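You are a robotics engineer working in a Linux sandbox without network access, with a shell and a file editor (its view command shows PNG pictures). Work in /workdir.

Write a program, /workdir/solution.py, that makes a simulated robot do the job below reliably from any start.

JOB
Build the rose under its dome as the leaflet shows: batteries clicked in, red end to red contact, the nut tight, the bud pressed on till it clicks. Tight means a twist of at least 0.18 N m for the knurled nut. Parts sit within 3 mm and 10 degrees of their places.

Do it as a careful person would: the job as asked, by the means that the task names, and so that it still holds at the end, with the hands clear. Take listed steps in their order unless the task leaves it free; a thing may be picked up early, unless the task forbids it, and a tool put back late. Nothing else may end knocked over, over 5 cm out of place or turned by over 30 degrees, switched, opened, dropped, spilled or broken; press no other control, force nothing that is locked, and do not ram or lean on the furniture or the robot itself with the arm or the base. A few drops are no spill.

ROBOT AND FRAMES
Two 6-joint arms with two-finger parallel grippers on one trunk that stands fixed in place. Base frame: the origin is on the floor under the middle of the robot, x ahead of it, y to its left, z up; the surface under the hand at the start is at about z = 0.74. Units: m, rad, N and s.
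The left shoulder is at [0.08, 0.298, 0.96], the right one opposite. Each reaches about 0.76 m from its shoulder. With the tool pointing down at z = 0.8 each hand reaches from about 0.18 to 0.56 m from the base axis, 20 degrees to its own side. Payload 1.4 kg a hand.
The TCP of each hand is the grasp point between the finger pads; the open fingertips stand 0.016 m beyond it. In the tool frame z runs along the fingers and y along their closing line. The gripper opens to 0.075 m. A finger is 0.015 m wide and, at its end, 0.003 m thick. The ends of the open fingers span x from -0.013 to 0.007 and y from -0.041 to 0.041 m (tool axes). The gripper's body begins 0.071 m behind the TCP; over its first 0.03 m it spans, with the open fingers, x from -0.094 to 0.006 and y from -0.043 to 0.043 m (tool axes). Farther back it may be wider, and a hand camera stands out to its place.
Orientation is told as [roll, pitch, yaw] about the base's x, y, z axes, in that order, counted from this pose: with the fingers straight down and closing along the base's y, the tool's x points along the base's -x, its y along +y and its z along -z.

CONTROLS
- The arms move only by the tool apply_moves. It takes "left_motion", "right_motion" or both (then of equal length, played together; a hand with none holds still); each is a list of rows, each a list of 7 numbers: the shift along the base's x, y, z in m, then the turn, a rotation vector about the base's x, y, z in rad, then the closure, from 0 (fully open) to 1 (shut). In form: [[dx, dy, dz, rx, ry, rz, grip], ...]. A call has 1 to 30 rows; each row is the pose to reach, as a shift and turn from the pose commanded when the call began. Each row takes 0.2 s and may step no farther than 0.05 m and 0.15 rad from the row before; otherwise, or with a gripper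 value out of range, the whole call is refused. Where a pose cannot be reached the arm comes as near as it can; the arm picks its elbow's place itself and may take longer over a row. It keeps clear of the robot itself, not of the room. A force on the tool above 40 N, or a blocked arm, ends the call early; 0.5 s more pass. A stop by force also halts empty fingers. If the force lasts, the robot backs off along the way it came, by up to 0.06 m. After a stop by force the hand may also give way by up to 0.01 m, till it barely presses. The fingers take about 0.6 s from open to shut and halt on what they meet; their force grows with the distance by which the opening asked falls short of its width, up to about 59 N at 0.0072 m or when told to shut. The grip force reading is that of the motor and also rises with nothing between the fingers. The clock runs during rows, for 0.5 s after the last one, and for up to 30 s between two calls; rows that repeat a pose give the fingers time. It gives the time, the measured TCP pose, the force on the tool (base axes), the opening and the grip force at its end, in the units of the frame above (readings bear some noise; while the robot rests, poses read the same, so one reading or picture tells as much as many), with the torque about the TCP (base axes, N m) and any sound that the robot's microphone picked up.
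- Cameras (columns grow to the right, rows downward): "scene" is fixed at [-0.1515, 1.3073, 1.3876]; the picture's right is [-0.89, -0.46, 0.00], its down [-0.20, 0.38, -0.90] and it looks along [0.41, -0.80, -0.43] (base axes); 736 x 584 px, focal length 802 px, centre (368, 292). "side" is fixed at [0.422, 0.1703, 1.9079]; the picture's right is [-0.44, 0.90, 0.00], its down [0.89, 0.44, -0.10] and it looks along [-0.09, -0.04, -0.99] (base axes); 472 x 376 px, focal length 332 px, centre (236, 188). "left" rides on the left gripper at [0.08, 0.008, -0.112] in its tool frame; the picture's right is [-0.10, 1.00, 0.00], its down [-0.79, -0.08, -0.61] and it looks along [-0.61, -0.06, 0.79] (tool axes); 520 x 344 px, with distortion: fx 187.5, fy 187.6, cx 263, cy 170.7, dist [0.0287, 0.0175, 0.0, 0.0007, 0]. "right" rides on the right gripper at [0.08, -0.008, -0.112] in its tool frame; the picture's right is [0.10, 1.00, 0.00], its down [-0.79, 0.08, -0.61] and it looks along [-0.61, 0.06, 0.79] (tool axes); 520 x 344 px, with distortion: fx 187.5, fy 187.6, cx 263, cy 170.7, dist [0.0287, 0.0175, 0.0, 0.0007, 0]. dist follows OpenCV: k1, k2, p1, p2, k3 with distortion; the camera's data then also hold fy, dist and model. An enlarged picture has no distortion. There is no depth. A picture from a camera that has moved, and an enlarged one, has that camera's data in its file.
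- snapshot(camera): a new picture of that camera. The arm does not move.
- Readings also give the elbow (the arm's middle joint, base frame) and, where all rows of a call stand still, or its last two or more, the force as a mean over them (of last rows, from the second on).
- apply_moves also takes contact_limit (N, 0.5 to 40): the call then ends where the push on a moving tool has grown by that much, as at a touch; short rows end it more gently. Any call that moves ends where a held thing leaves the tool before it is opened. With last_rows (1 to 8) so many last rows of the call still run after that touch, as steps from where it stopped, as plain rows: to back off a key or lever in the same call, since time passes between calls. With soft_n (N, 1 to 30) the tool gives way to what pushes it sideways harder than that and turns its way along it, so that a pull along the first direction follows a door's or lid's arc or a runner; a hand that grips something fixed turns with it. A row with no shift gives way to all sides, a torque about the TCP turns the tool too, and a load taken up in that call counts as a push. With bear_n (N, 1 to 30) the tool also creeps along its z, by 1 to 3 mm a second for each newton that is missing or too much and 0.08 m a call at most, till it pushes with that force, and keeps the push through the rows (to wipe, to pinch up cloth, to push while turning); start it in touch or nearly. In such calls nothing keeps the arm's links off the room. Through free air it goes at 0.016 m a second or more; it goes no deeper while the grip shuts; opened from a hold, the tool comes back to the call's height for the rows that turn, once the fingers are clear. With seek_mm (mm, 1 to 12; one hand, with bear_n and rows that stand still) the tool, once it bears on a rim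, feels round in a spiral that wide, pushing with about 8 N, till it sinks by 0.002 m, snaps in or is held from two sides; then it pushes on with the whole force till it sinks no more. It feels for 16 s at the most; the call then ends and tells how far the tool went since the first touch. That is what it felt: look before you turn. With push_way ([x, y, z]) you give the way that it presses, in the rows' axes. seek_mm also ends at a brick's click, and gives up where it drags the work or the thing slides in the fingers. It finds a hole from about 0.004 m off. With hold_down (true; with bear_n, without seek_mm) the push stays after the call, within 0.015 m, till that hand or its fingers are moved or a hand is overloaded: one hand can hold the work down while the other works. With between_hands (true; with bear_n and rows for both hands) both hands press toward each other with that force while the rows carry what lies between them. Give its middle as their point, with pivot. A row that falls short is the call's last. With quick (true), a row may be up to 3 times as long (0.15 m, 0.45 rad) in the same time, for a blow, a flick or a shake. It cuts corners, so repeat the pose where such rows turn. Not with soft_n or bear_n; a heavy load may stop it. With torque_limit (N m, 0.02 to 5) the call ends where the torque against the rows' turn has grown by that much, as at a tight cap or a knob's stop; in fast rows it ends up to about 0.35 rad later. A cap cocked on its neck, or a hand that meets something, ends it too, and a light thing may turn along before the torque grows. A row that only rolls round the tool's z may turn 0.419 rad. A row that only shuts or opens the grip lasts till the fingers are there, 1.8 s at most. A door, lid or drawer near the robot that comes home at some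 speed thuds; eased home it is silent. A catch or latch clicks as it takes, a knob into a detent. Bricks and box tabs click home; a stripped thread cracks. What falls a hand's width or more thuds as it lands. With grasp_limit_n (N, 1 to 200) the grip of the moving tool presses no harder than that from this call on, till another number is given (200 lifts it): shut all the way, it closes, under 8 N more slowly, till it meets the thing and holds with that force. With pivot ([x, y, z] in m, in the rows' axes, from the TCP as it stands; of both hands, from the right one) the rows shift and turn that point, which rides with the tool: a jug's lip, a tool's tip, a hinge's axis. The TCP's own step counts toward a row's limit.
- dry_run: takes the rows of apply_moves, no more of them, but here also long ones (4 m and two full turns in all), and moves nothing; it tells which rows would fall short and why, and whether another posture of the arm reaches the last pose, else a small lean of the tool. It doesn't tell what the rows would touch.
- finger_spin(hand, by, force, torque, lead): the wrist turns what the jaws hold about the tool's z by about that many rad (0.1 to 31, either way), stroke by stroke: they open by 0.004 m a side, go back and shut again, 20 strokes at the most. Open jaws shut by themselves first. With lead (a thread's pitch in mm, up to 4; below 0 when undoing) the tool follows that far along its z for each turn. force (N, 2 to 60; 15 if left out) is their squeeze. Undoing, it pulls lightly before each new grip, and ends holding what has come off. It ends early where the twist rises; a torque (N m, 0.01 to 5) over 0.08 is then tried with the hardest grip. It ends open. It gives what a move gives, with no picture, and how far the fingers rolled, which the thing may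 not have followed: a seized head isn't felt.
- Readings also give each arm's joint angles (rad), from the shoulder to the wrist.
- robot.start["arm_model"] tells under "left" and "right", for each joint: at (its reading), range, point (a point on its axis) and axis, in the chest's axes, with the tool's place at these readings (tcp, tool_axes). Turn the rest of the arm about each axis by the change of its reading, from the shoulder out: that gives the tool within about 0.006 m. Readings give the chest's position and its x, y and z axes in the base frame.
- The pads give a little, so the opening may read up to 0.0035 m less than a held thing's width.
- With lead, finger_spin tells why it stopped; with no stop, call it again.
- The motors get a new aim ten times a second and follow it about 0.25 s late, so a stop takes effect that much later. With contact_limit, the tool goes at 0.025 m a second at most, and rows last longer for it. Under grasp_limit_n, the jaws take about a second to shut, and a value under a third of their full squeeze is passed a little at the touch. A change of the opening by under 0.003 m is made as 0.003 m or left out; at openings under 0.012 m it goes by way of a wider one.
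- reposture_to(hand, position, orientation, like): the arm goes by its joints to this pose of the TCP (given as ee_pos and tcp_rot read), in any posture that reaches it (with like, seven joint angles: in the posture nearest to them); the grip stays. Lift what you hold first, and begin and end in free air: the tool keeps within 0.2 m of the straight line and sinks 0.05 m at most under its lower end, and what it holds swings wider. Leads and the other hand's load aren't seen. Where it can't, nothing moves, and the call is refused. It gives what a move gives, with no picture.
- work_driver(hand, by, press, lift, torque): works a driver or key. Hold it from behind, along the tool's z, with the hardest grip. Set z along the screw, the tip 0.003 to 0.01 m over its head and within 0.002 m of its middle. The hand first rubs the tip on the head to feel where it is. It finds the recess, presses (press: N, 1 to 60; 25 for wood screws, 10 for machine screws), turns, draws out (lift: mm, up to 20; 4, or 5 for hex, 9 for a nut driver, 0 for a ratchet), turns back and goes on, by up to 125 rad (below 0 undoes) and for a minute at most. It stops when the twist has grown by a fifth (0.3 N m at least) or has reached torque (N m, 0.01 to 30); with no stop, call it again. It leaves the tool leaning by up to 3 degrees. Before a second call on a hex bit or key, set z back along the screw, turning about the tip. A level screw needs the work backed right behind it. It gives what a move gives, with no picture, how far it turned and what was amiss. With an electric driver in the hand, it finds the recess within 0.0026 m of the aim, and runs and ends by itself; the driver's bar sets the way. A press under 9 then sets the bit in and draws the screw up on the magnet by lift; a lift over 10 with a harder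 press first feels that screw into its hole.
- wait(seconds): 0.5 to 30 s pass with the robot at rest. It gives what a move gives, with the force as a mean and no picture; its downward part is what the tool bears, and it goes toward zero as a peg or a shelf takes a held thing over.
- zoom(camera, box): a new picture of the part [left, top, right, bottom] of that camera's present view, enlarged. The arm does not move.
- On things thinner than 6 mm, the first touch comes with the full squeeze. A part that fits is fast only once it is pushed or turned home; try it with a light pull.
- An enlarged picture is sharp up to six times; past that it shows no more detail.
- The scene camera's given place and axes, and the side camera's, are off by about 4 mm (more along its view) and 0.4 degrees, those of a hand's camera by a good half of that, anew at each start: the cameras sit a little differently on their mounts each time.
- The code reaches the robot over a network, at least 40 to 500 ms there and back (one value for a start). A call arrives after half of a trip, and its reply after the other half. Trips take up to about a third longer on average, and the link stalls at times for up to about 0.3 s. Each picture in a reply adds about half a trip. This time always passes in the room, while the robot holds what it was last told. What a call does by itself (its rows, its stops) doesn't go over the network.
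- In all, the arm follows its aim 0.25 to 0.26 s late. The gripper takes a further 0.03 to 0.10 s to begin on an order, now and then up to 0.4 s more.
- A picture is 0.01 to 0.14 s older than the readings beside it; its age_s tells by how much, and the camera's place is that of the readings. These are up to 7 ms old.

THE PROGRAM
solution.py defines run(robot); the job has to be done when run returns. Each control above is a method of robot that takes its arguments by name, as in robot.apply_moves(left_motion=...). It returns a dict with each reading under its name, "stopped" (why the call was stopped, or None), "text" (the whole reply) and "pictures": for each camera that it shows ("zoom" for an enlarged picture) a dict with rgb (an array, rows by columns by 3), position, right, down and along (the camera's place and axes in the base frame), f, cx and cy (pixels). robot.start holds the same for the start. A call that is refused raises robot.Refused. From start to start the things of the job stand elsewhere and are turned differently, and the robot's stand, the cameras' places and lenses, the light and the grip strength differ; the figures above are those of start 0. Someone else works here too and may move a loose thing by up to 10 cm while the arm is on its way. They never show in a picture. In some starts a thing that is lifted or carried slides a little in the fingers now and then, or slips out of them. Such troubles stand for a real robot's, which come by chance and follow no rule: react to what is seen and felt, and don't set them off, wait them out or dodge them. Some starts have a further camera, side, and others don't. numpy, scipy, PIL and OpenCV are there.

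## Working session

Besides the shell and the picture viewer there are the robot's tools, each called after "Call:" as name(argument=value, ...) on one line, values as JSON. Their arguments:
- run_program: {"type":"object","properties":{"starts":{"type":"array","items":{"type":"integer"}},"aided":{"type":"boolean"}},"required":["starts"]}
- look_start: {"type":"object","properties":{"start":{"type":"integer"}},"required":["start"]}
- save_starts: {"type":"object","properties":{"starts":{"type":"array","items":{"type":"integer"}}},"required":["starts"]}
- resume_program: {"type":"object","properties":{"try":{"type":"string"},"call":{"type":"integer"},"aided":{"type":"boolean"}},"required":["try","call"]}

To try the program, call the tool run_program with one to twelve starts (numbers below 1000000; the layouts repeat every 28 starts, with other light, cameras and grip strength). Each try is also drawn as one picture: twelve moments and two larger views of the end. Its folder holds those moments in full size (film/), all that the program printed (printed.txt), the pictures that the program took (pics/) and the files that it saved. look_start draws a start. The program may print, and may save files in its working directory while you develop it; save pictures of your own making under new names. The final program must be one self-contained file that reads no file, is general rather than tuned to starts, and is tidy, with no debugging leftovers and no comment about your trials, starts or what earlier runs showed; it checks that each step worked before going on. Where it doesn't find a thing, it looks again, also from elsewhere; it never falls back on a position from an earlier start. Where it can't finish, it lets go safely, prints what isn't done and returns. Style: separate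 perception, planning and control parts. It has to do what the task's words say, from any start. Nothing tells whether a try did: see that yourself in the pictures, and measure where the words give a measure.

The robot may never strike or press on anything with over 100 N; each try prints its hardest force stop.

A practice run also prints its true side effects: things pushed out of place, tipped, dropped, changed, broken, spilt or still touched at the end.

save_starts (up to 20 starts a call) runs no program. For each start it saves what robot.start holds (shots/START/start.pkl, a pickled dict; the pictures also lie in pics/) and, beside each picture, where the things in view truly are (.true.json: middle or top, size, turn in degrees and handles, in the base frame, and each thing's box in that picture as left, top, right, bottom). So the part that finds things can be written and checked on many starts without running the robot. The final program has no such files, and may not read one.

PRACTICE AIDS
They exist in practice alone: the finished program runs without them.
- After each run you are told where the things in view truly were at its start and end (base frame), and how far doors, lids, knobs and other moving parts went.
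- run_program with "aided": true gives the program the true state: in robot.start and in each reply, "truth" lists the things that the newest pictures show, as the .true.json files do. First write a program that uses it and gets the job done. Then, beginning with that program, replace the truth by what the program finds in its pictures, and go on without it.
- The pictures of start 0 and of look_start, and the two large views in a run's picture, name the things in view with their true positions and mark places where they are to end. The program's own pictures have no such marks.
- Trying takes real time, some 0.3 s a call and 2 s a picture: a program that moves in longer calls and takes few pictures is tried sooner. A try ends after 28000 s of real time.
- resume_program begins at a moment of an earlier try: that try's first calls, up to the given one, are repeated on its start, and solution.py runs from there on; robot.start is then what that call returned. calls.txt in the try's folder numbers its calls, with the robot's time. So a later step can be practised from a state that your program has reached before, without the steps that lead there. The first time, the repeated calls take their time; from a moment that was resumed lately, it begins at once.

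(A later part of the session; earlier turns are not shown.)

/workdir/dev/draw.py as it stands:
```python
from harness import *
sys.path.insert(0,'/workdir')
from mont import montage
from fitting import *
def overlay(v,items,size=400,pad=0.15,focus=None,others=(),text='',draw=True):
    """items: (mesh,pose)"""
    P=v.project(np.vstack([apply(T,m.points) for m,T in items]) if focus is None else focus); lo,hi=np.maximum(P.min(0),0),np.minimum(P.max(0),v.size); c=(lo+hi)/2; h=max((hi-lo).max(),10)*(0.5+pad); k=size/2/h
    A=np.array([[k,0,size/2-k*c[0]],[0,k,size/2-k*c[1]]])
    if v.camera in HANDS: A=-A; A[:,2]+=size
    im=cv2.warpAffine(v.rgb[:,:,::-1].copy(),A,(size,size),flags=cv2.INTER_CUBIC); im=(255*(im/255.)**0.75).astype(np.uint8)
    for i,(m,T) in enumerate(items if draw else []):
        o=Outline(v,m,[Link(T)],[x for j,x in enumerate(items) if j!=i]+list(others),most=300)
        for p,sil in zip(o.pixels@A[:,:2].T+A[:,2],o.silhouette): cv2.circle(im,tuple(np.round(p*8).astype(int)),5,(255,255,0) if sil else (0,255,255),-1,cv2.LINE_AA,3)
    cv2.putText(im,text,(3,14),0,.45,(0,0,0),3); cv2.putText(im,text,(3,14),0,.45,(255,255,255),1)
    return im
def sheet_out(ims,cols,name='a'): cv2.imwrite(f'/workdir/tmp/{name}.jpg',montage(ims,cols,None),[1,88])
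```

```bash
cd /workdir; free -m; ls runs | tail -20; cat dev/harness.py; cat dev/full.py; wc -l src/*.py
```

```text
               total        used        free      shared  buff/cache   available
Mem:            3984         384        3023          13         844        3600
Swap:              0           0           0
040_start101
040_start52
040_start53
040_start54
040_start55
040_start56
040_start67
040_start75
041_start103
041_start115
041_start117
041_start129
041_start57
041_start58
041_start60
041_start62
041_start65
041_start91
041_start92
041_start95
"""dev: record and replay"""
import sys; sys.path.insert(0,'/workdir/src')
import pickle,time,os,glob,cv2,traceback
import numpy as np
np.set_printoptions(precision=4,suppress=True,linewidth=200)
import copyreg,shapes,colours
copyreg.pickle(shapes.Kind,lambda k:k.name.upper().replace(' ','_'))
copyreg.pickle(colours.Palette,lambda p:(colours.Palette,(p.tint,)))
def strip(r): return {k:({c:{a:b for a,b in p.items() if a!='rgb'} for c,p in v.items()} if k=='pictures' else v) for k,v in r.items()}
class Recorder:
    def __init__(s,robot,first=0):
        s.r=robot; s.start=robot.start; s.Refused=robot.Refused; s.n=first; s.t=0; s.f=open('replies.pkl','wb'); pickle.dump((first,'start',{},strip(robot.start)),s.f)
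    def __getattr__(s,name):
        if name.startswith('__'): raise AttributeError(name)
        def call(**kw):
            try: r=getattr(s.r,name)(**kw)
            except s.Refused as e:
                s.n+=1; pickle.dump((s.n,name,kw,{'refused':str(e)}),s.f); s.f.flush(); raise
            s.n+=1; s.t=r.get('t',s.t); pickle.dump((s.n,name,kw,strip(r)),s.f); s.f.flush(); return r
        return call
def records(run):
    out=[]
    with open(f'{run}/replies.pkl','rb') as f:
        while True:
            try: out.append(pickle.load(f))
            except EOFError: return out
def path_of(run): return run if run.startswith('/') else sorted(glob.glob(f'/workdir/runs/{run}*'))[-1]
def picture_files(run,log):
    calls=[n for n,name,kw,r in log[1:] if r.get('pictures')]
    files=sorted((f for f in glob.glob(run+'/pics/*.png') if not os.path.basename(f).startswith('000_')),key=lambda f:int(os.path.basename(f).split('_')[0]))
    if len(files)!=len(calls): print('pictures',len(files),'calls',len(calls))
    return dict(zip(calls[::-1],files[::-1]))
class End(BaseException): pass
class Replay:
    class Refused(Exception): pass
    def __init__(s,run,after=None):
        s.t=0; s.run=path_of(run); s.log=records(s.run); s.files=picture_files(s.run,s.log); s.i=0 if after is None else after-s.log[0][0]; s.n=s.log[s.i][0]; s.start=s.full(s.log[s.i]); s.base=s.log[0][0]
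    def full(s,rec):
        n,name,kw,r=rec
        for c,p in (r.get('pictures') or {}).items():
            f=s.files.get(n,f'{s.run}/pics/000_{c}.png')
            if os.path.exists(f): r={**r,'pictures':{**r['pictures'],c:{**p,'rgb':cv2.imread(f)[:,:,::-1].copy()}}}
        return r
    def __getattr__(s,name):
        if name.startswith('__'): raise AttributeError(name)
        def call(**kw):
            s.i+=1
            if s.i>=len(s.log): raise End('end of record')
            rec=s.log[s.i]; s.n=rec[0]
            if rec[1]!=name or rec[2].get('camera')!=kw.get('camera'): raise End(f'call {rec[0]}: recorded {rec[1]} {rec[2].get("camera")}, asked {name} {kw.get("camera")}')
            if 'refused' in rec[3]: raise s.Refused(rec[3]['refused'])
            return s.full(rec)
        return call
import sys; sys.path.insert(0,'/workdir/dev')
from devjob import *
def run(robot):
    begin(robot).run()
    91 src/armmodel.py
   248 src/bench.py
   223 src/calibration.py
    74 src/cameras.py
   152 src/collision.py
    55 src/colours.py
   251 src/control.py
   229 src/fitter.py
   179 src/fitting.py
   106 src/geometry.py
   204 src/grasps.py
   288 src/job.py
   106 src/kinematics.py
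    56 src/leaflet.py
   104 src/meshes.py
   439 src/planner.py
    51 src/robotshape.py
   135 src/scout.py
   148 src/screwing.py
   165 src/shapes.py
   188 src/sight.py
   252 src/skills.py
   261 src/spotting.py
    69 src/survey.py
   126 src/views.py
  4200 total
```

```bash
cd /workdir; cat dev/smoke.sh dev/resurvey.py dev/devjob.py; ls -la runs/041_start57 | head -30
```

```text
#!/bin/bash
# replays a recorded survey with fresh code, then dry-runs the whole job
cd /workdir/dev; export OMP_NUM_THREADS=1
rm -f ../tmp/lay/J011_start0.pkl; timeout 500 ./sweep.sh 011_start0 011_start1; python3 build.py ../tmp/built.py
"""dev: the survey with fresh code, against what was found before"""
from devjob import *
run=sys.argv[1]; f=f'/workdir/tmp/lay/J{run}.pkl'
old=pickle.load(open(f,'rb'))[0] if os.path.exists(f) else pickle.load(open(glob.glob(path_of(run)+'/ck_*_start.pkl')[0],'rb'))
t=time.time(); R=Replay(run); J=Job(R); J.rig.robot=None; pickle.dump((J,R.start['pictures']),open(f,'wb'))
out=[]
for x in J.bench.things:
    d=min([np.linalg.norm(x.middle-o.middle) for o in old.bench.of(x.kind)],default=1)
    if d>.003 or x.agreement<.5: out.append(f'{x.kind.name} {d*1e3:.0f}mm {x.agreement:.2f}')
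print(run,'%.0fs'%(time.time()-t),[x.pose[:2,3].round(3) for x in J.bench.of(LEAFLET)],'lacks',[k.name for k in {s.kind for s in STEPS} if J.bench.lacks(k)],out)
"""dev: notes with overlays, checkpoints"""
from draw import *
import job
from job import *
STATE={'rig':None,'n':0,'dir':'.'}
os.makedirs('looks',exist_ok=True) if os.getcwd().startswith('/workdir/runs') else None
def fmt(x):
    if isinstance(x,np.ndarray) and x.shape==(6,): return dfmt(x)
    if isinstance(x,np.ndarray): return str((x*1e3).round(1))
    if isinstance(x,(float,np.floating)): return '%.1f'%(x*1e3) if abs(x)<.3 else '%.1f'%x
    return str(x)
def dfmt(d): return '[%.1f %.1f %.1f %.0fdeg]'%(*d[:3]*1e3,np.linalg.norm(d[3:])/DEG)
def show(look,title):
    ims=[]
    for v in {s[0]:0 for s in look.fit.sightings}:
        out=[o for o in look.fit.outlines if o.view is v]; k=480/v.size[0]
        im=cv2.resize(v.rgb[:,:,::-1],None,fx=k,fy=k,interpolation=cv2.INTER_AREA); im=(255*(im/255.)**0.7).astype(np.uint8)
        for o in out:
            for p,m in zip(v.pixels(apply(o.placement(),o.points))[::2],o.matched[::2]): cv2.circle(im,tuple(np.round(((p+.5)*k-.5)*8).astype(int)),5,(255,255,0) if m>.5 else (255,0,255),-1,cv2.LINE_AA,3)
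        im=np.ascontiguousarray(im[::-1,::-1] if v.camera in HANDS else im[30:-30]); cv2.putText(im,title,(3,14),0,.45,(0,0,0),3); cv2.putText(im,title,(3,14),0,.45,(255,255,255),1); ims.append(im)
    for i,im in enumerate(ims): cv2.imwrite(f"{STATE['dir']}/looks/{STATE['rig'].robot.n:04d}_{STATE['n']:03d}_{i}.jpg",im)
    STATE['n']+=1
def note(*words):
    rig=STATE['rig']; out=[]; look=None
    if rig is None: return
    for w in words:
        if isinstance(w,Look): look=w
        elif isinstance(w,Thing) and look: L=look.links[w]; out.append(f'{w.kind.name} {look.agreement(w):.2f} d{dfmt(difference(L.pose@pose(w.kind.mesh.middle),L.expected@pose(w.kind.mesh.middle)))}')
        else: out.append(fmt(w))
    if look: out.append('/'.join(v.camera[:2] for v in {s[0]:0 for s in look.fit.sightings}))
    if look: show(look,f'{rig.robot.n} '+' '.join(o.split(' d[')[0] for o in out))
    line=f"[{rig.robot.n}] "+' '.join(out)
    with open(STATE['dir']+'/notes.txt','a') as f: f.write(' '.join(line.split())+'\n')
def save(obj,rig,name):
    robot=rig.robot; rig.robot=None; pickle.dump(obj,open(f"{STATE['dir']}/ck_{robot.n:04d}_{name}.pkl",'wb')); rig.robot=robot
def checkpoint(J,step):
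    note('=====',step.name,'t=%.0f'%getattr(J.rig.robot,'t',0)); save(J,J.rig,step.name.replace(' ',''))
import bench as B
Rig.clicked=False; Rig.time=0.
B.print=lambda *a:note(*[str(x) for x in a]) if STATE['rig'] else None
for m in list(sys.modules.values()):
    if '/workdir/src' in str(getattr(m,'__file__','')): m.note=note; m.checkpoint=checkpoint
def restore(run,call): return pickle.load(open(glob.glob(f'{path_of(run)}/ck_{call:04d}_*')[0],'rb'))
def begin(robot):
    J=Job(Recorder(robot)); STATE['rig']=J.rig; save(J,J.rig,'start'); return J
def resume(robot,run,call):
    J=restore(run,call); J.rig.robot=Recorder(robot,call); STATE['rig']=J.rig; return J
def offline():
    os.makedirs('/workdir/tmp/off/looks',exist_ok=True); STATE['dir']='/workdir/tmp/off'; open('/workdir/tmp/off/notes.txt','w')
    for f in glob.glob('/workdir/tmp/off/looks/*')+glob.glob('/workdir/tmp/off/ck*'): os.remove(f)
def again(run,call):
    """offline: the state at a checkpoint, with the recorded replies to come"""
    J=restore(run,call); J.rig.robot=Replay(run,call); STATE['rig']=J.rig; offline(); return J
def lenient():
    """replay that passes over reposture calls which were not recorded, and skips recorded ones"""
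    def regain(s,hand):
        r=s.robot
        if r.i+1<len(r.log) and r.log[r.i+1][1]=='reposture_to': s.call('reposture_to'); s.read([hand])
        s.arms[hand].command_known=True
    Rig.regain=regain
def ck(run,name): return int(sorted(glob.glob(path_of(run)+f'/ck_*{name}*'))[0].split('ck_')[1][:4])
def inject(J,kinds,seed=0,late=False):
    """lets the part of each of these kinds fall once, somewhere on its way to the seat"""
    rng=np.random.default_rng(seed); kinds=list(kinds); plain=Rig.follow
    def follow(s,paths,speed=1.0,opening=None):
        hand=next(iter(paths)); load=J.hands.load(hand); arm=s.arms[hand]
        if load and load.kind in kinds and speed==1.0 and len(paths)==1:
            rows=arm.commands(arm.paced(paths[hand],speed))
            if len(rows)>=8:
                kinds.remove(load.kind); k=min(int(len(rows)*rng.uniform(.7 if late else .05,.95)),len(rows)-3); w=arm.width
                if k>24: s.play({hand:rows[:k-10]}); rows=rows[k-10:]; k=10
                rows=arm.within_limits(rows[:k+3]); R=[[*map(float,difference(r,arm.command)),1.0 if i<len(rows)-3 else float(max(0,1-(w+.02)/FULL_OPENING))] for i,r in enumerate(rows)]
                s.call('apply_moves',**{hand+'_motion':R}); arm.command=rows[-1]; s.read([hand]); s.shut(hand)
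                note('DROP',load.kind.name,load.middle,s.reply.get('heard')); print('drop',load.kind.name,load.middle.round(3))
                raise Trouble('dropped')
        plain(s,paths,speed,opening)
    Rig.follow=follow
def persist(J):
    """goes on after a step has been given up"""
    while J.steps_left():
        J.run()
        if J.steps_left():
            step=J.next_step()
            if step.kind in (STEM,CALYX,LEAF): break
            J.done.add(step.name)
total 1272
drwxr-xr-x   5 agent agent    4096 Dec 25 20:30 .
drwxr-xr-x 122 agent agent    4096 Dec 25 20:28 ..
-rw-r--r--   1 agent agent    1733 Jan  1  1970 calls.txt
drwxr-xr-x   2 agent agent    4096 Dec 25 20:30 film
-rw-r--r--   1 agent agent 1154234 Jan  1  1970 film.png
drwxr-xr-x   2 agent agent    4096 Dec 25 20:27 looks
drwxr-xr-x   2 agent agent   12288 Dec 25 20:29 pics
-rw-r--r--   1 agent agent       0 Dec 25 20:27 printed.txt
-rw-r--r--   1 agent agent  109511 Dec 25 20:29 replies.pkl
-rw-r--r--   1 agent agent     106 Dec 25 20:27 solution.py
```

```bash
cd /workdir/src; cat spotting.py cameras.py colours.py
```

```text
from functools import lru_cache
import cv2
import numpy as np
from geometry import *
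from meshes import *
from shapes import *
from views import *
from fitting import *

# ----------------------------------------------------------------------------
# Finding a part without knowing its pose: colour votes, then silhouettes, then edges.
# ----------------------------------------------------------------------------
TURNS = 20


def votes(views, points):
    """For each point, the share of the views that see each colour there."""
    flat = points.reshape(-1, 3)
    totals, weights = np.zeros((len(flat), TABLE + 1), np.float32), np.zeros(len(flat), np.float32)
    for view in views:
        local = apply(inverse(view.pose), flat)
        pixels = view.pixels(local)
        seen = np.flatnonzero(view.inside(pixels) & (local[:, 2] > 0.05))
        columns, rows = np.round(pixels[seen]).astype(int).T
        sharpness = np.minimum(view.focal * MM / np.linalg.norm(local[seen], axis=1), 1)
        weight = sharpness ** 2 * ~view.hidden[rows, columns]
        totals[seen] += view.palette(view.pyramid[0][rows, columns]) * weight[:, None]
        weights[seen] += weight
    return (totals / (weights[:, None] + 0.3)).reshape(*points.shape[:-1], -1)


class Chart:
    """Colour votes over a stretch of the bench; rows run along x and columns along y."""

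    CELL = 4 * MM

    def __init__(self, views, low, high):
        self.views, self.low, self.levels = views, np.array(low), {}
        self.grid = np.stack(np.meshgrid(*[np.arange(a, b, self.CELL) for a, b in zip(low, high)], [0], indexing="ij"),
                             -1)[:, :, 0]

    def shares(self, colours, heights):
        """The best vote for these colours at any of these heights, in millimetres, over the table."""
        for height in set(heights) - set(self.levels):
            self.levels[height] = votes(self.views, self.grid + (TABLE_HEIGHT + height * MM) * UP)
        return np.max([self.levels[height][..., colours].sum(-1) for height in heights], 0)

    def under(self, points, margin=0):
        """Which cells lie within the hull of these points, seen from above."""
        hull = cv2.convexHull(np.round((points[:, :2] - self.low)[:, ::-1] / self.CELL * 16).astype(np.int32))
        mask = cv2.fillConvexPoly(np.zeros(self.grid.shape[:2], np.uint8), hull, 1, shift=4)
        return cv2.dilate(mask, np.ones((2 * int(round(margin / self.CELL)) + 1,) * 2, np.uint8)) > 0

    def peak(self, shares):
        cell = np.unravel_index(shares.argmax(), shares.shape)
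        return self.grid[cell] + TABLE_HEIGHT * UP, shares[cell]

    def footprint(self, kind, shares, yaws):
        """The place and yaw at which the footprint of this kind, at rest, best fits these votes, and how well."""
        size = int(kind.mesh.radius / self.CELL) + 6
        frame_chart = Chart([], [-size * self.CELL] * 2, [(size + 0.5) * self.CELL] * 2)
        found = []
        for yaw in yaws:
            points = apply(turn(UP, yaw) @ kind.rests[0] @ pose(-kind.mesh.middle * (kind is STEM)), kind.mesh.points)
            inside = frame_chart.under(points)
            ring = frame_chart.under(points, 12 * MM) & ~inside
            kernel = np.float32(inside / inside.sum() - ring / ring.sum())
            spot, score = self.peak(cv2.filter2D(shares, -1, kernel, borderType=cv2.BORDER_CONSTANT))
            found.append((pose(spot) @ turn(UP, yaw), score))
        return max(found, key=lambda entry: entry[1])

    def likeliest(self, kind, shares):
        """Where these votes put the middle of a part, and how surely."""
        if kind not in (STEM, COVER):
            return self.peak(cv2.GaussianBlur(shares, (0, 0), 1))
        transform, score = self.footprint(kind, shares, np.arange(0, 180, 5 if kind is STEM else 180) * DEG)
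        return transform[:3, 3], 2 * score


def meets(view, points, scenery, depth=15 * MM):
    """Which points have some of the scenery this far or more before them, and the colour met on each line of sight."""
    back = inverse(view.pose)
    local = apply(back, points)
    nearness, colours = first_hits([(mesh, back @ placed) for mesh, placed in scenery], local / local[:, 2:])
    return nearness * (local[:, 2] - depth) > 1, colours


def best_views(views, spot, radius, count, scenery=()):
    """Sharp, clear views of a spot from differing sides."""
    marks = spot + radius * np.array([X_AXIS, -X_AXIS, Y_AXIS, -Y_AXIS, UP / 2, UP * 0]) * 0.7
    ways = np.array([view.pose[:3, 3] - spot for view in views])
    worth = np.zeros(len(views))
    for index, view in enumerate(views):
        clear = view.shows(marks)
        if clear.any():
            clear &= ~meets(view, marks, scenery)[0]
            worth[index] = min(view.focal * MM / np.linalg.norm(ways[index]), 2) * clear.mean() ** 3
    ways = unit(ways)
    worth *= np.clip(ways[:, 2] * 2, 0.3, 1)
    chosen = []
    while len(chosen) < count and worth.max() > 0.05:
        chosen.append(worth.argmax())
        worth *= 1 - np.exp((ways @ ways[chosen[-1]] - 1) / 0.1)
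    return [views[index] for index in chosen]


@lru_cache
def attitudes(kind):
    """The kind's mesh in every way that it may lie, with its middle at the origin."""
    if kind.symmetry == 1:
        tilts = [(np.arccos(1 - (2 * k + 1) / 90) / DEG, 137.5 * k) for k in range(90)]
    else:
        tilts = [(pitch, 0) for pitch in range(0, 181, 15)]
    matrices = [rest[:3, :3] for rest in kind.rests] + [(at(pitch=pitch) @ at(yaw=spin))[:3, :3] for pitch, spin in tilts]
    return np.array([at(yaw=yaw) @ pose(matrix=matrix) @ pose(-kind.mesh.middle)
                     for matrix in matrices for yaw in np.arange(TURNS) * 360 / TURNS])


class Patch:
    """What a view shows round a spot, seen square on, with known things left out."""

    def __init__(self, view, spot, cell, half, colours, scenery):
        eye = view.pose[:3, 3]
        self.spot, self.cell, self.half, self.distance = spot, cell, half, np.linalg.norm(spot - eye)
        self.axes = frame(spot - eye, view.pose[:3, 1])
        side = 2 * half + 1
        steps = np.linspace(-half - 0.25, half + 0.25, 2 * side) * cell
        grid = spot + steps[:, None, None] * self.axes[:, 0] + steps[None, :, None] * self.axes[:, 1]
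        chances = view.palette(view.sample(view.project(grid), cell / 2 * view.focal / self.distance))[..., colours]
        self.chances = chances.reshape(side, 2, side, 2, -1).mean((1, 3))
        blocked, met = meets(view, grid[::4, ::4].reshape(-1, 3), scenery)
        blocked = (blocked | np.isin(met, colours)).reshape(half + 1, half + 1).repeat(2, 0).repeat(2, 1)
        self.open = view.shows(grid[::2, ::2]) & ~blocked[:side, :side]

    def cells(self, offsets):
        """The cells, from the middle one, of points at these offsets from the spot."""
        local = offsets @ self.axes.astype(np.float32)
        return np.rint(local[..., :2] / (self.cell * (1 + local[..., 2:] / self.distance))).astype(np.int32)

    def gains(self, clouds, channels, shifts, size):
        """How much colour each cloud of points explains at each shift, less what it claims wrongly."""
        side, count = 2 * size + 1, self.chances.shape[2]
        cells = np.clip(self.cells(clouds) + size, 0, side - 1)
        masks = np.zeros((len(clouds), count, side, side), np.float32)
        masks[np.arange(len(clouds))[:, None], channels, cells[..., 0], cells[..., 1]] = 1
        corners, which = np.unique(np.clip(self.cells(shifts) + self.half - size, 0, 2 * (self.half - size)),
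                                   axis=0, return_inverse=True)
        evidence = np.float32((self.chances - 0.3 / count ** 0.5) * self.open[..., None])
        windows = np.lib.stride_tricks.sliding_window_view(evidence, (side, side), (0, 1))[corners[:, 0], corners[:, 1]]
        return (masks.reshape(len(clouds), -1) @ windows.reshape(len(corners), -1).T)[:, which.ravel()]


def surroundings(scenery, spot, radius):
    """Points on the scenery's surface near a spot."""
    points = np.vstack([np.zeros((0, 3))] + [apply(placed, mesh.scatter(4 * MM)[0]) for mesh, placed in scenery])
    return points[np.linalg.norm(points - spot, axis=1) < radius]


def overlap(kind, transform, scenery):
    """The share of a part's surface that would coincide with scenery of its own colour."""
    points = apply(transform, kind.mesh.scatter(4 * MM)[0])
    alike = surroundings([shape for shape in scenery if np.mean(shape[0].colours == kind.colour) > 0.5],
                         points.mean(0), kind.mesh.radius + 0.01)
    return np.mean(np.linalg.norm(points[:, None] - alike, axis=2).min(1, initial=1) < 3.5 * MM)


def hovering(kind, transform, scenery):
    """How far a part at this pose would hang in the air or sink into the table."""
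    points = apply(transform, kind.mesh.scatter(4 * MM)[0])
    ground = surroundings(scenery, points.mean(0), kind.mesh.radius + 0.02)
    gap = np.linalg.norm(points[:, None] - ground, axis=2).min(initial=1) - 1.5 * MM
    lowest = points[:, 2].min() - TABLE_HEIGHT
    return max(min(lowest, gap), -lowest)


def grounded(kind, transform):
    """The pose raised out of the table if it sinks in."""
    return shifted(transform, UP * max(0, TABLE_HEIGHT - apply(transform, kind.mesh.points)[:, 2].min()))


def silhouette_gains(kind, lying, centre, shifts, views, scenery):
    """How well the views' colours bear out each attitude with its middle at each shift from the centre."""
    mesh = kind.mesh
    cell = max(1.4 * MM, mesh.radius / 16)
    points, faces = mesh.scatter(cell * 0.9)
    colours, channels = np.unique(mesh.colours[faces], return_inverse=True)
    clouds, size = apply(lying, points).astype(np.float32), int(mesh.radius / cell) + 1
    half = size + int(np.linalg.norm(shifts, axis=1).max() / cell)
    return sum(Patch(view, centre, cell, half, colours, scenery).gains(clouds, channels, shifts, size) for view in views)


def ranked_poses(kind, lying, places, gains, least_turn):
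    """The attitudes that differ by this angle or more, each at its best place, the best first."""
    best, places = gains.max(1), places[gains.argmax(1)]
    floor = best.max() - 0.3 * abs(best.max())
    while best.max() > floor:
        index = best.argmax()
        yield shifted(lying[index], places[index])
        apart = turn_angles(lying, lying[index]) if kind.symmetry == 1 else np.arccos(
            np.clip(lying[:, :3, 2] @ lying[index, :3, 2], -1, 1))
        best[apart < least_turn] = -np.inf


def likely_poses(kind, spot, views, scenery):
    """The poses at rest on a level top near this spot whose silhouettes suit the views, the best first."""
    lying = attitudes(kind)
    heights = -apply(lying, kind.mesh.points)[..., 2].min(1)
    centre = spot + heights.mean() * UP
    sideways = np.arange(-21, 22, 3) * MM
    levels = np.arange(heights.min() - MM, heights.max() + 19 * MM, 3 * MM)
    shifts = np.stack(np.meshgrid(sideways, sideways, levels - heights.mean()), -1).reshape(-1, 3)
    gains = silhouette_gains(kind, lying, centre, shifts, views, scenery)
    lift = shifts[:, 2] + heights.mean() - heights[:, None]
    ground = surroundings(scenery, centre, 0.05)
    near = np.linalg.norm((centre + shifts)[:, None, :2] - ground[:, :2], axis=2) < 0.4 * kind.mesh.radius
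    props = (near * (ground[:, 2] - spot[2])).max(1, initial=0)
    gains[(lift < -3 * MM) | (lift > props + 3 * MM)] = -np.inf
    gains[:len(kind.rests) * TURNS] *= 1.08
    return ranked_poses(kind, lying, centre + shifts, gains, 25 * DEG)


def ball_grid(count):
    """The points of a cubic grid within the unit ball, so many steps from the middle to the rim."""
    points = np.stack(np.meshgrid(*[np.linspace(-1, 1, 2 * count + 1)] * 3), -1).reshape(-1, 3)
    return points[np.linalg.norm(points, axis=1) < 1.01]


def nearby_poses(kind, transform, views, scenery):
    """The poses near this one whose silhouettes suit the views, the best first."""
    turns, shifts = ball_grid(4), ball_grid(8)
    turns = turns if kind.symmetry else turns[turns[:, 2] == 0]
    lying = np.array([pose(matrix=transform[:3, :3] @ rotation(44 * DEG * way)) @ pose(-kind.mesh.middle) for way in turns])
    centre = apply(transform, kind.mesh.middle)
    gains = silhouette_gains(kind, lying, centre, 16 * MM * shifts, views, scenery)
    gains *= 1 - 0.05 * ((turns ** 2).sum(1)[:, None] + (shifts ** 2).sum(1))
    return ranked_poses(kind, lying, centre + 16 * MM * shifts, gains, 14 * DEG)


def free_link(kind, transform, shift, angle):
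    """A link for a loose part that turns about the part's middle; a round part gets no spin."""
    about = adjoint(pose(kind.mesh.middle))
    return Link(transform, about @ spread(shift, [angle, angle, angle if kind.symmetry else 1e-4]) @ about.T)


def fit_part(kind, transform, views, scenery, reaches=(4 * MM, 2.5 * MM, 1.5 * MM)):
    """The pose that fits the pictures' edges, and the share of the outline that does; less if little of it shows."""
    link = free_link(kind, transform, 6 * MM, 15 * DEG)
    links = [link]
    fit = Fit([(view, kind.mesh, links) for view in views], lambda view: scenery + view.robot).solve(reaches)
    share, count = fit.agreement(link)
    return link.pose, share * min(1, count / 70)


def spun_to_marks(kind, transform, views):
    """The pose turned about its axis so that its marks of other colours lie where the views show them."""
    points, faces = kind.mesh.scatter(2 * MM)
    colours = kind.mesh.colours[faces]
    marked = (colours != kind.colour) & (kind.mesh.normals[faces, 2] > -0.5)
    poses = np.array([transform @ turn(UP, spin) for spin in np.arange(0, 2 * np.pi / kind.symmetry, 3 * DEG)])
    shares = votes(views, apply(poses, points[marked]))
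    return poses[sum(shares[:, colours[marked] == colour, colour].mean(1) for colour in set(colours[marked])).argmax()]
import numpy as np
from geometry import *
from kinematics import *
from views import *
from shapes import *

# ----------------------------------------------------------------------------
# Taking pictures.
# ----------------------------------------------------------------------------
SHARPEST_ZOOM = 6


class Cameras:
    """Takes whole and enlarged pictures."""

    def __init__(self, rig, calibration):
        self.rig, self.calibration = rig, calibration
        self.lenses = {name: View(name, picture, rig.stances()) for name, picture in rig.robot.start["pictures"].items()}
        self.fixed = [name for name in self.lenses if name not in HANDS]
        self.palettes = {}

    def balance(self, views):
        """Learns each camera's colour cast from these pictures of the bench."""
        for camera in self.lenses:
            self.palettes[camera] = Palette(table_tint([view.rgb for view in views if view.camera == camera]))
        for view in views:
            view.palette = self.palettes[view.camera]

    def take(self, camera, box=None):
        if box is None:
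            picture = self.rig.call("snapshot", camera=camera)["pictures"][camera]
        else:
            picture = self.rig.call("zoom", camera=camera, box=[float(edge) for edge in box])["pictures"]["zoom"]
        view = View(camera, picture, self.rig.stances())
        view.palette = self.palettes.get(camera)
        self.calibration.place([view])
        return view

    def lens(self, camera):
        """The camera's whole view as it stands now; only its geometry is up to date."""
        view = self.lenses[camera]
        view.stances = self.rig.stances()
        self.calibration.pin([view])
        return view

    def enlarge(self, camera, points):
        """A picture that just holds these points, or None if they are out of view."""
        lens = self.lens(camera)
        pixels = lens.project(points)
        if not lens.inside(pixels.mean(0), 4):
            return None
        low, high = np.clip([pixels.min(0), pixels.max(0)], 0, lens.size)
        span = lens.size * np.clip(((high - low) / lens.size).max() * 1.1, 1 / SHARPEST_ZOOM, 1)
        corner = np.clip((low + high - span) / 2, 0, lens.size - span)
        return self.take(camera, [*corner, *(corner + span)])

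    def beyond_fingers(self, hand):
        """The upper half of a hand camera's view, enlarged."""
        width, height = self.lenses[hand].size
        return [self.take(hand, [left, 0, left + width / 2, height / 2]) for left in (0, width / 2)]

    def tiles(self, camera, points, zoom):
        """Enlarged pictures that between them show these points."""
        lens = self.lens(camera)
        pixels = lens.project(points)
        pixels = pixels[lens.inside(pixels)]
        span, views = lens.size / zoom, []
        corners = np.stack(np.meshgrid(*np.linspace(0, lens.size - span, 16).T), -1).reshape(-1, 2)
        shown = ((pixels[:, None] >= corners) & (pixels[:, None] <= corners + span)).all(-1)
        while shown.sum(0).max(initial=0) > 0.03 * len(pixels):
            best = shown.sum(0).argmax()
            views.append(self.take(camera, [*corners[best], *(corners[best] + span)]))
            shown = shown[~shown[:, best]]
        return views
import cv2
import numpy as np
from meshes import *

# ----------------------------------------------------------------------------
# Colours, told by log(R/G) and log(B/G) against the table's, and by brightness.
# ----------------------------------------------------------------------------
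# colour, middle, spread
SHADES = [
    (RED, (1.45, 0.22, -0.55), (0.40, 0.28, 0.5)),
    (GREEN, (-0.42, -0.45, -0.85), (0.20, 0.28, 0.5)),
    (OLIVE, (-0.12, -0.3, -0.72), (0.035, 0.07, 0.28)),
    (PINK, (0.65, 0.27, 0.1), (0.15, 0.12, 0.35)),
    (BRASS, (0.45, -1.25, -0.5), (0.22, 0.45, 0.7)),
    (DARK, (0.08, 0.17, -1.15), (0.12, 0.17, 0.45)),
    (BROWN, (0.48, -0.08, -1.0), (0.18, 0.18, 0.5)),
    (WOOD, (0.47, -0.45, 0.1), (0.10, 0.15, 0.35)),
    (WHITE, (0.13, 0.1, 0.4), (0.07, 0.10, 0.3)),
    (TABLE, (0.0, 0.0, 0.1), (0.06, 0.08, 0.35)),
]


def shades(rgb):
    logs = np.log(rgb.astype(np.float32) + 4)
    return np.stack([logs[..., 0] - logs[..., 1], logs[..., 2] - logs[..., 1],
                     np.log((rgb.sum(-1, dtype=np.float32) + 12) / 384)], -1)


class Palette:
    """A table of each colour's chance for the pixels of one camera."""

    LEVELS = 64

    def __init__(self, tint=(0, 0)):
        self.tint = tint
        levels = np.linspace(0, 1, self.LEVELS) ** 2 * 255
        seen = shades(np.stack(np.meshgrid(levels, levels, levels, indexing="ij"), -1).reshape(-1, 3)) - np.float32([*tint, 0])
        chances = np.zeros((len(seen), TABLE + 1), np.float32)
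        for colour, middle, width in SHADES:
            off = (seen - np.float32(middle)) / np.float32(width)
            chances[:, colour] += (1 + (off * off).sum(1) / 10) ** -6.5 / np.prod(width)
        self.chances = chances / chances.sum(1, keepdims=True)

    def __call__(self, rgb):
        level = (np.sqrt(rgb * np.float32(1 / 255)) * (self.LEVELS - 1) + 0.5).astype(np.int32)
        return self.chances[(level[..., 0] * self.LEVELS + level[..., 1]) * self.LEVELS + level[..., 2]]


def table_tint(pictures):
    """The commonest shade of middling brightness in these pictures: that of the table."""
    seen = np.vstack([shades(cv2.GaussianBlur(rgb, (0, 0), 1.5)[::4, ::4]).reshape(-1, 3) for rgb in pictures])
    seen = seen[(seen[:, 2] > -0.3) & (seen[:, 2] < 0.5)]
    counts, reds, blues = np.histogram2d(seen[:, 0], seen[:, 1], [np.arange(-0.3, 0.3, 0.01), np.arange(-0.7, 0.2, 0.01)])
    red, blue = np.unravel_index(cv2.GaussianBlur(counts, (0, 0), 1).argmax(), counts.shape)
    return reds[red] + 0.005, blues[blue] + 0.005
```

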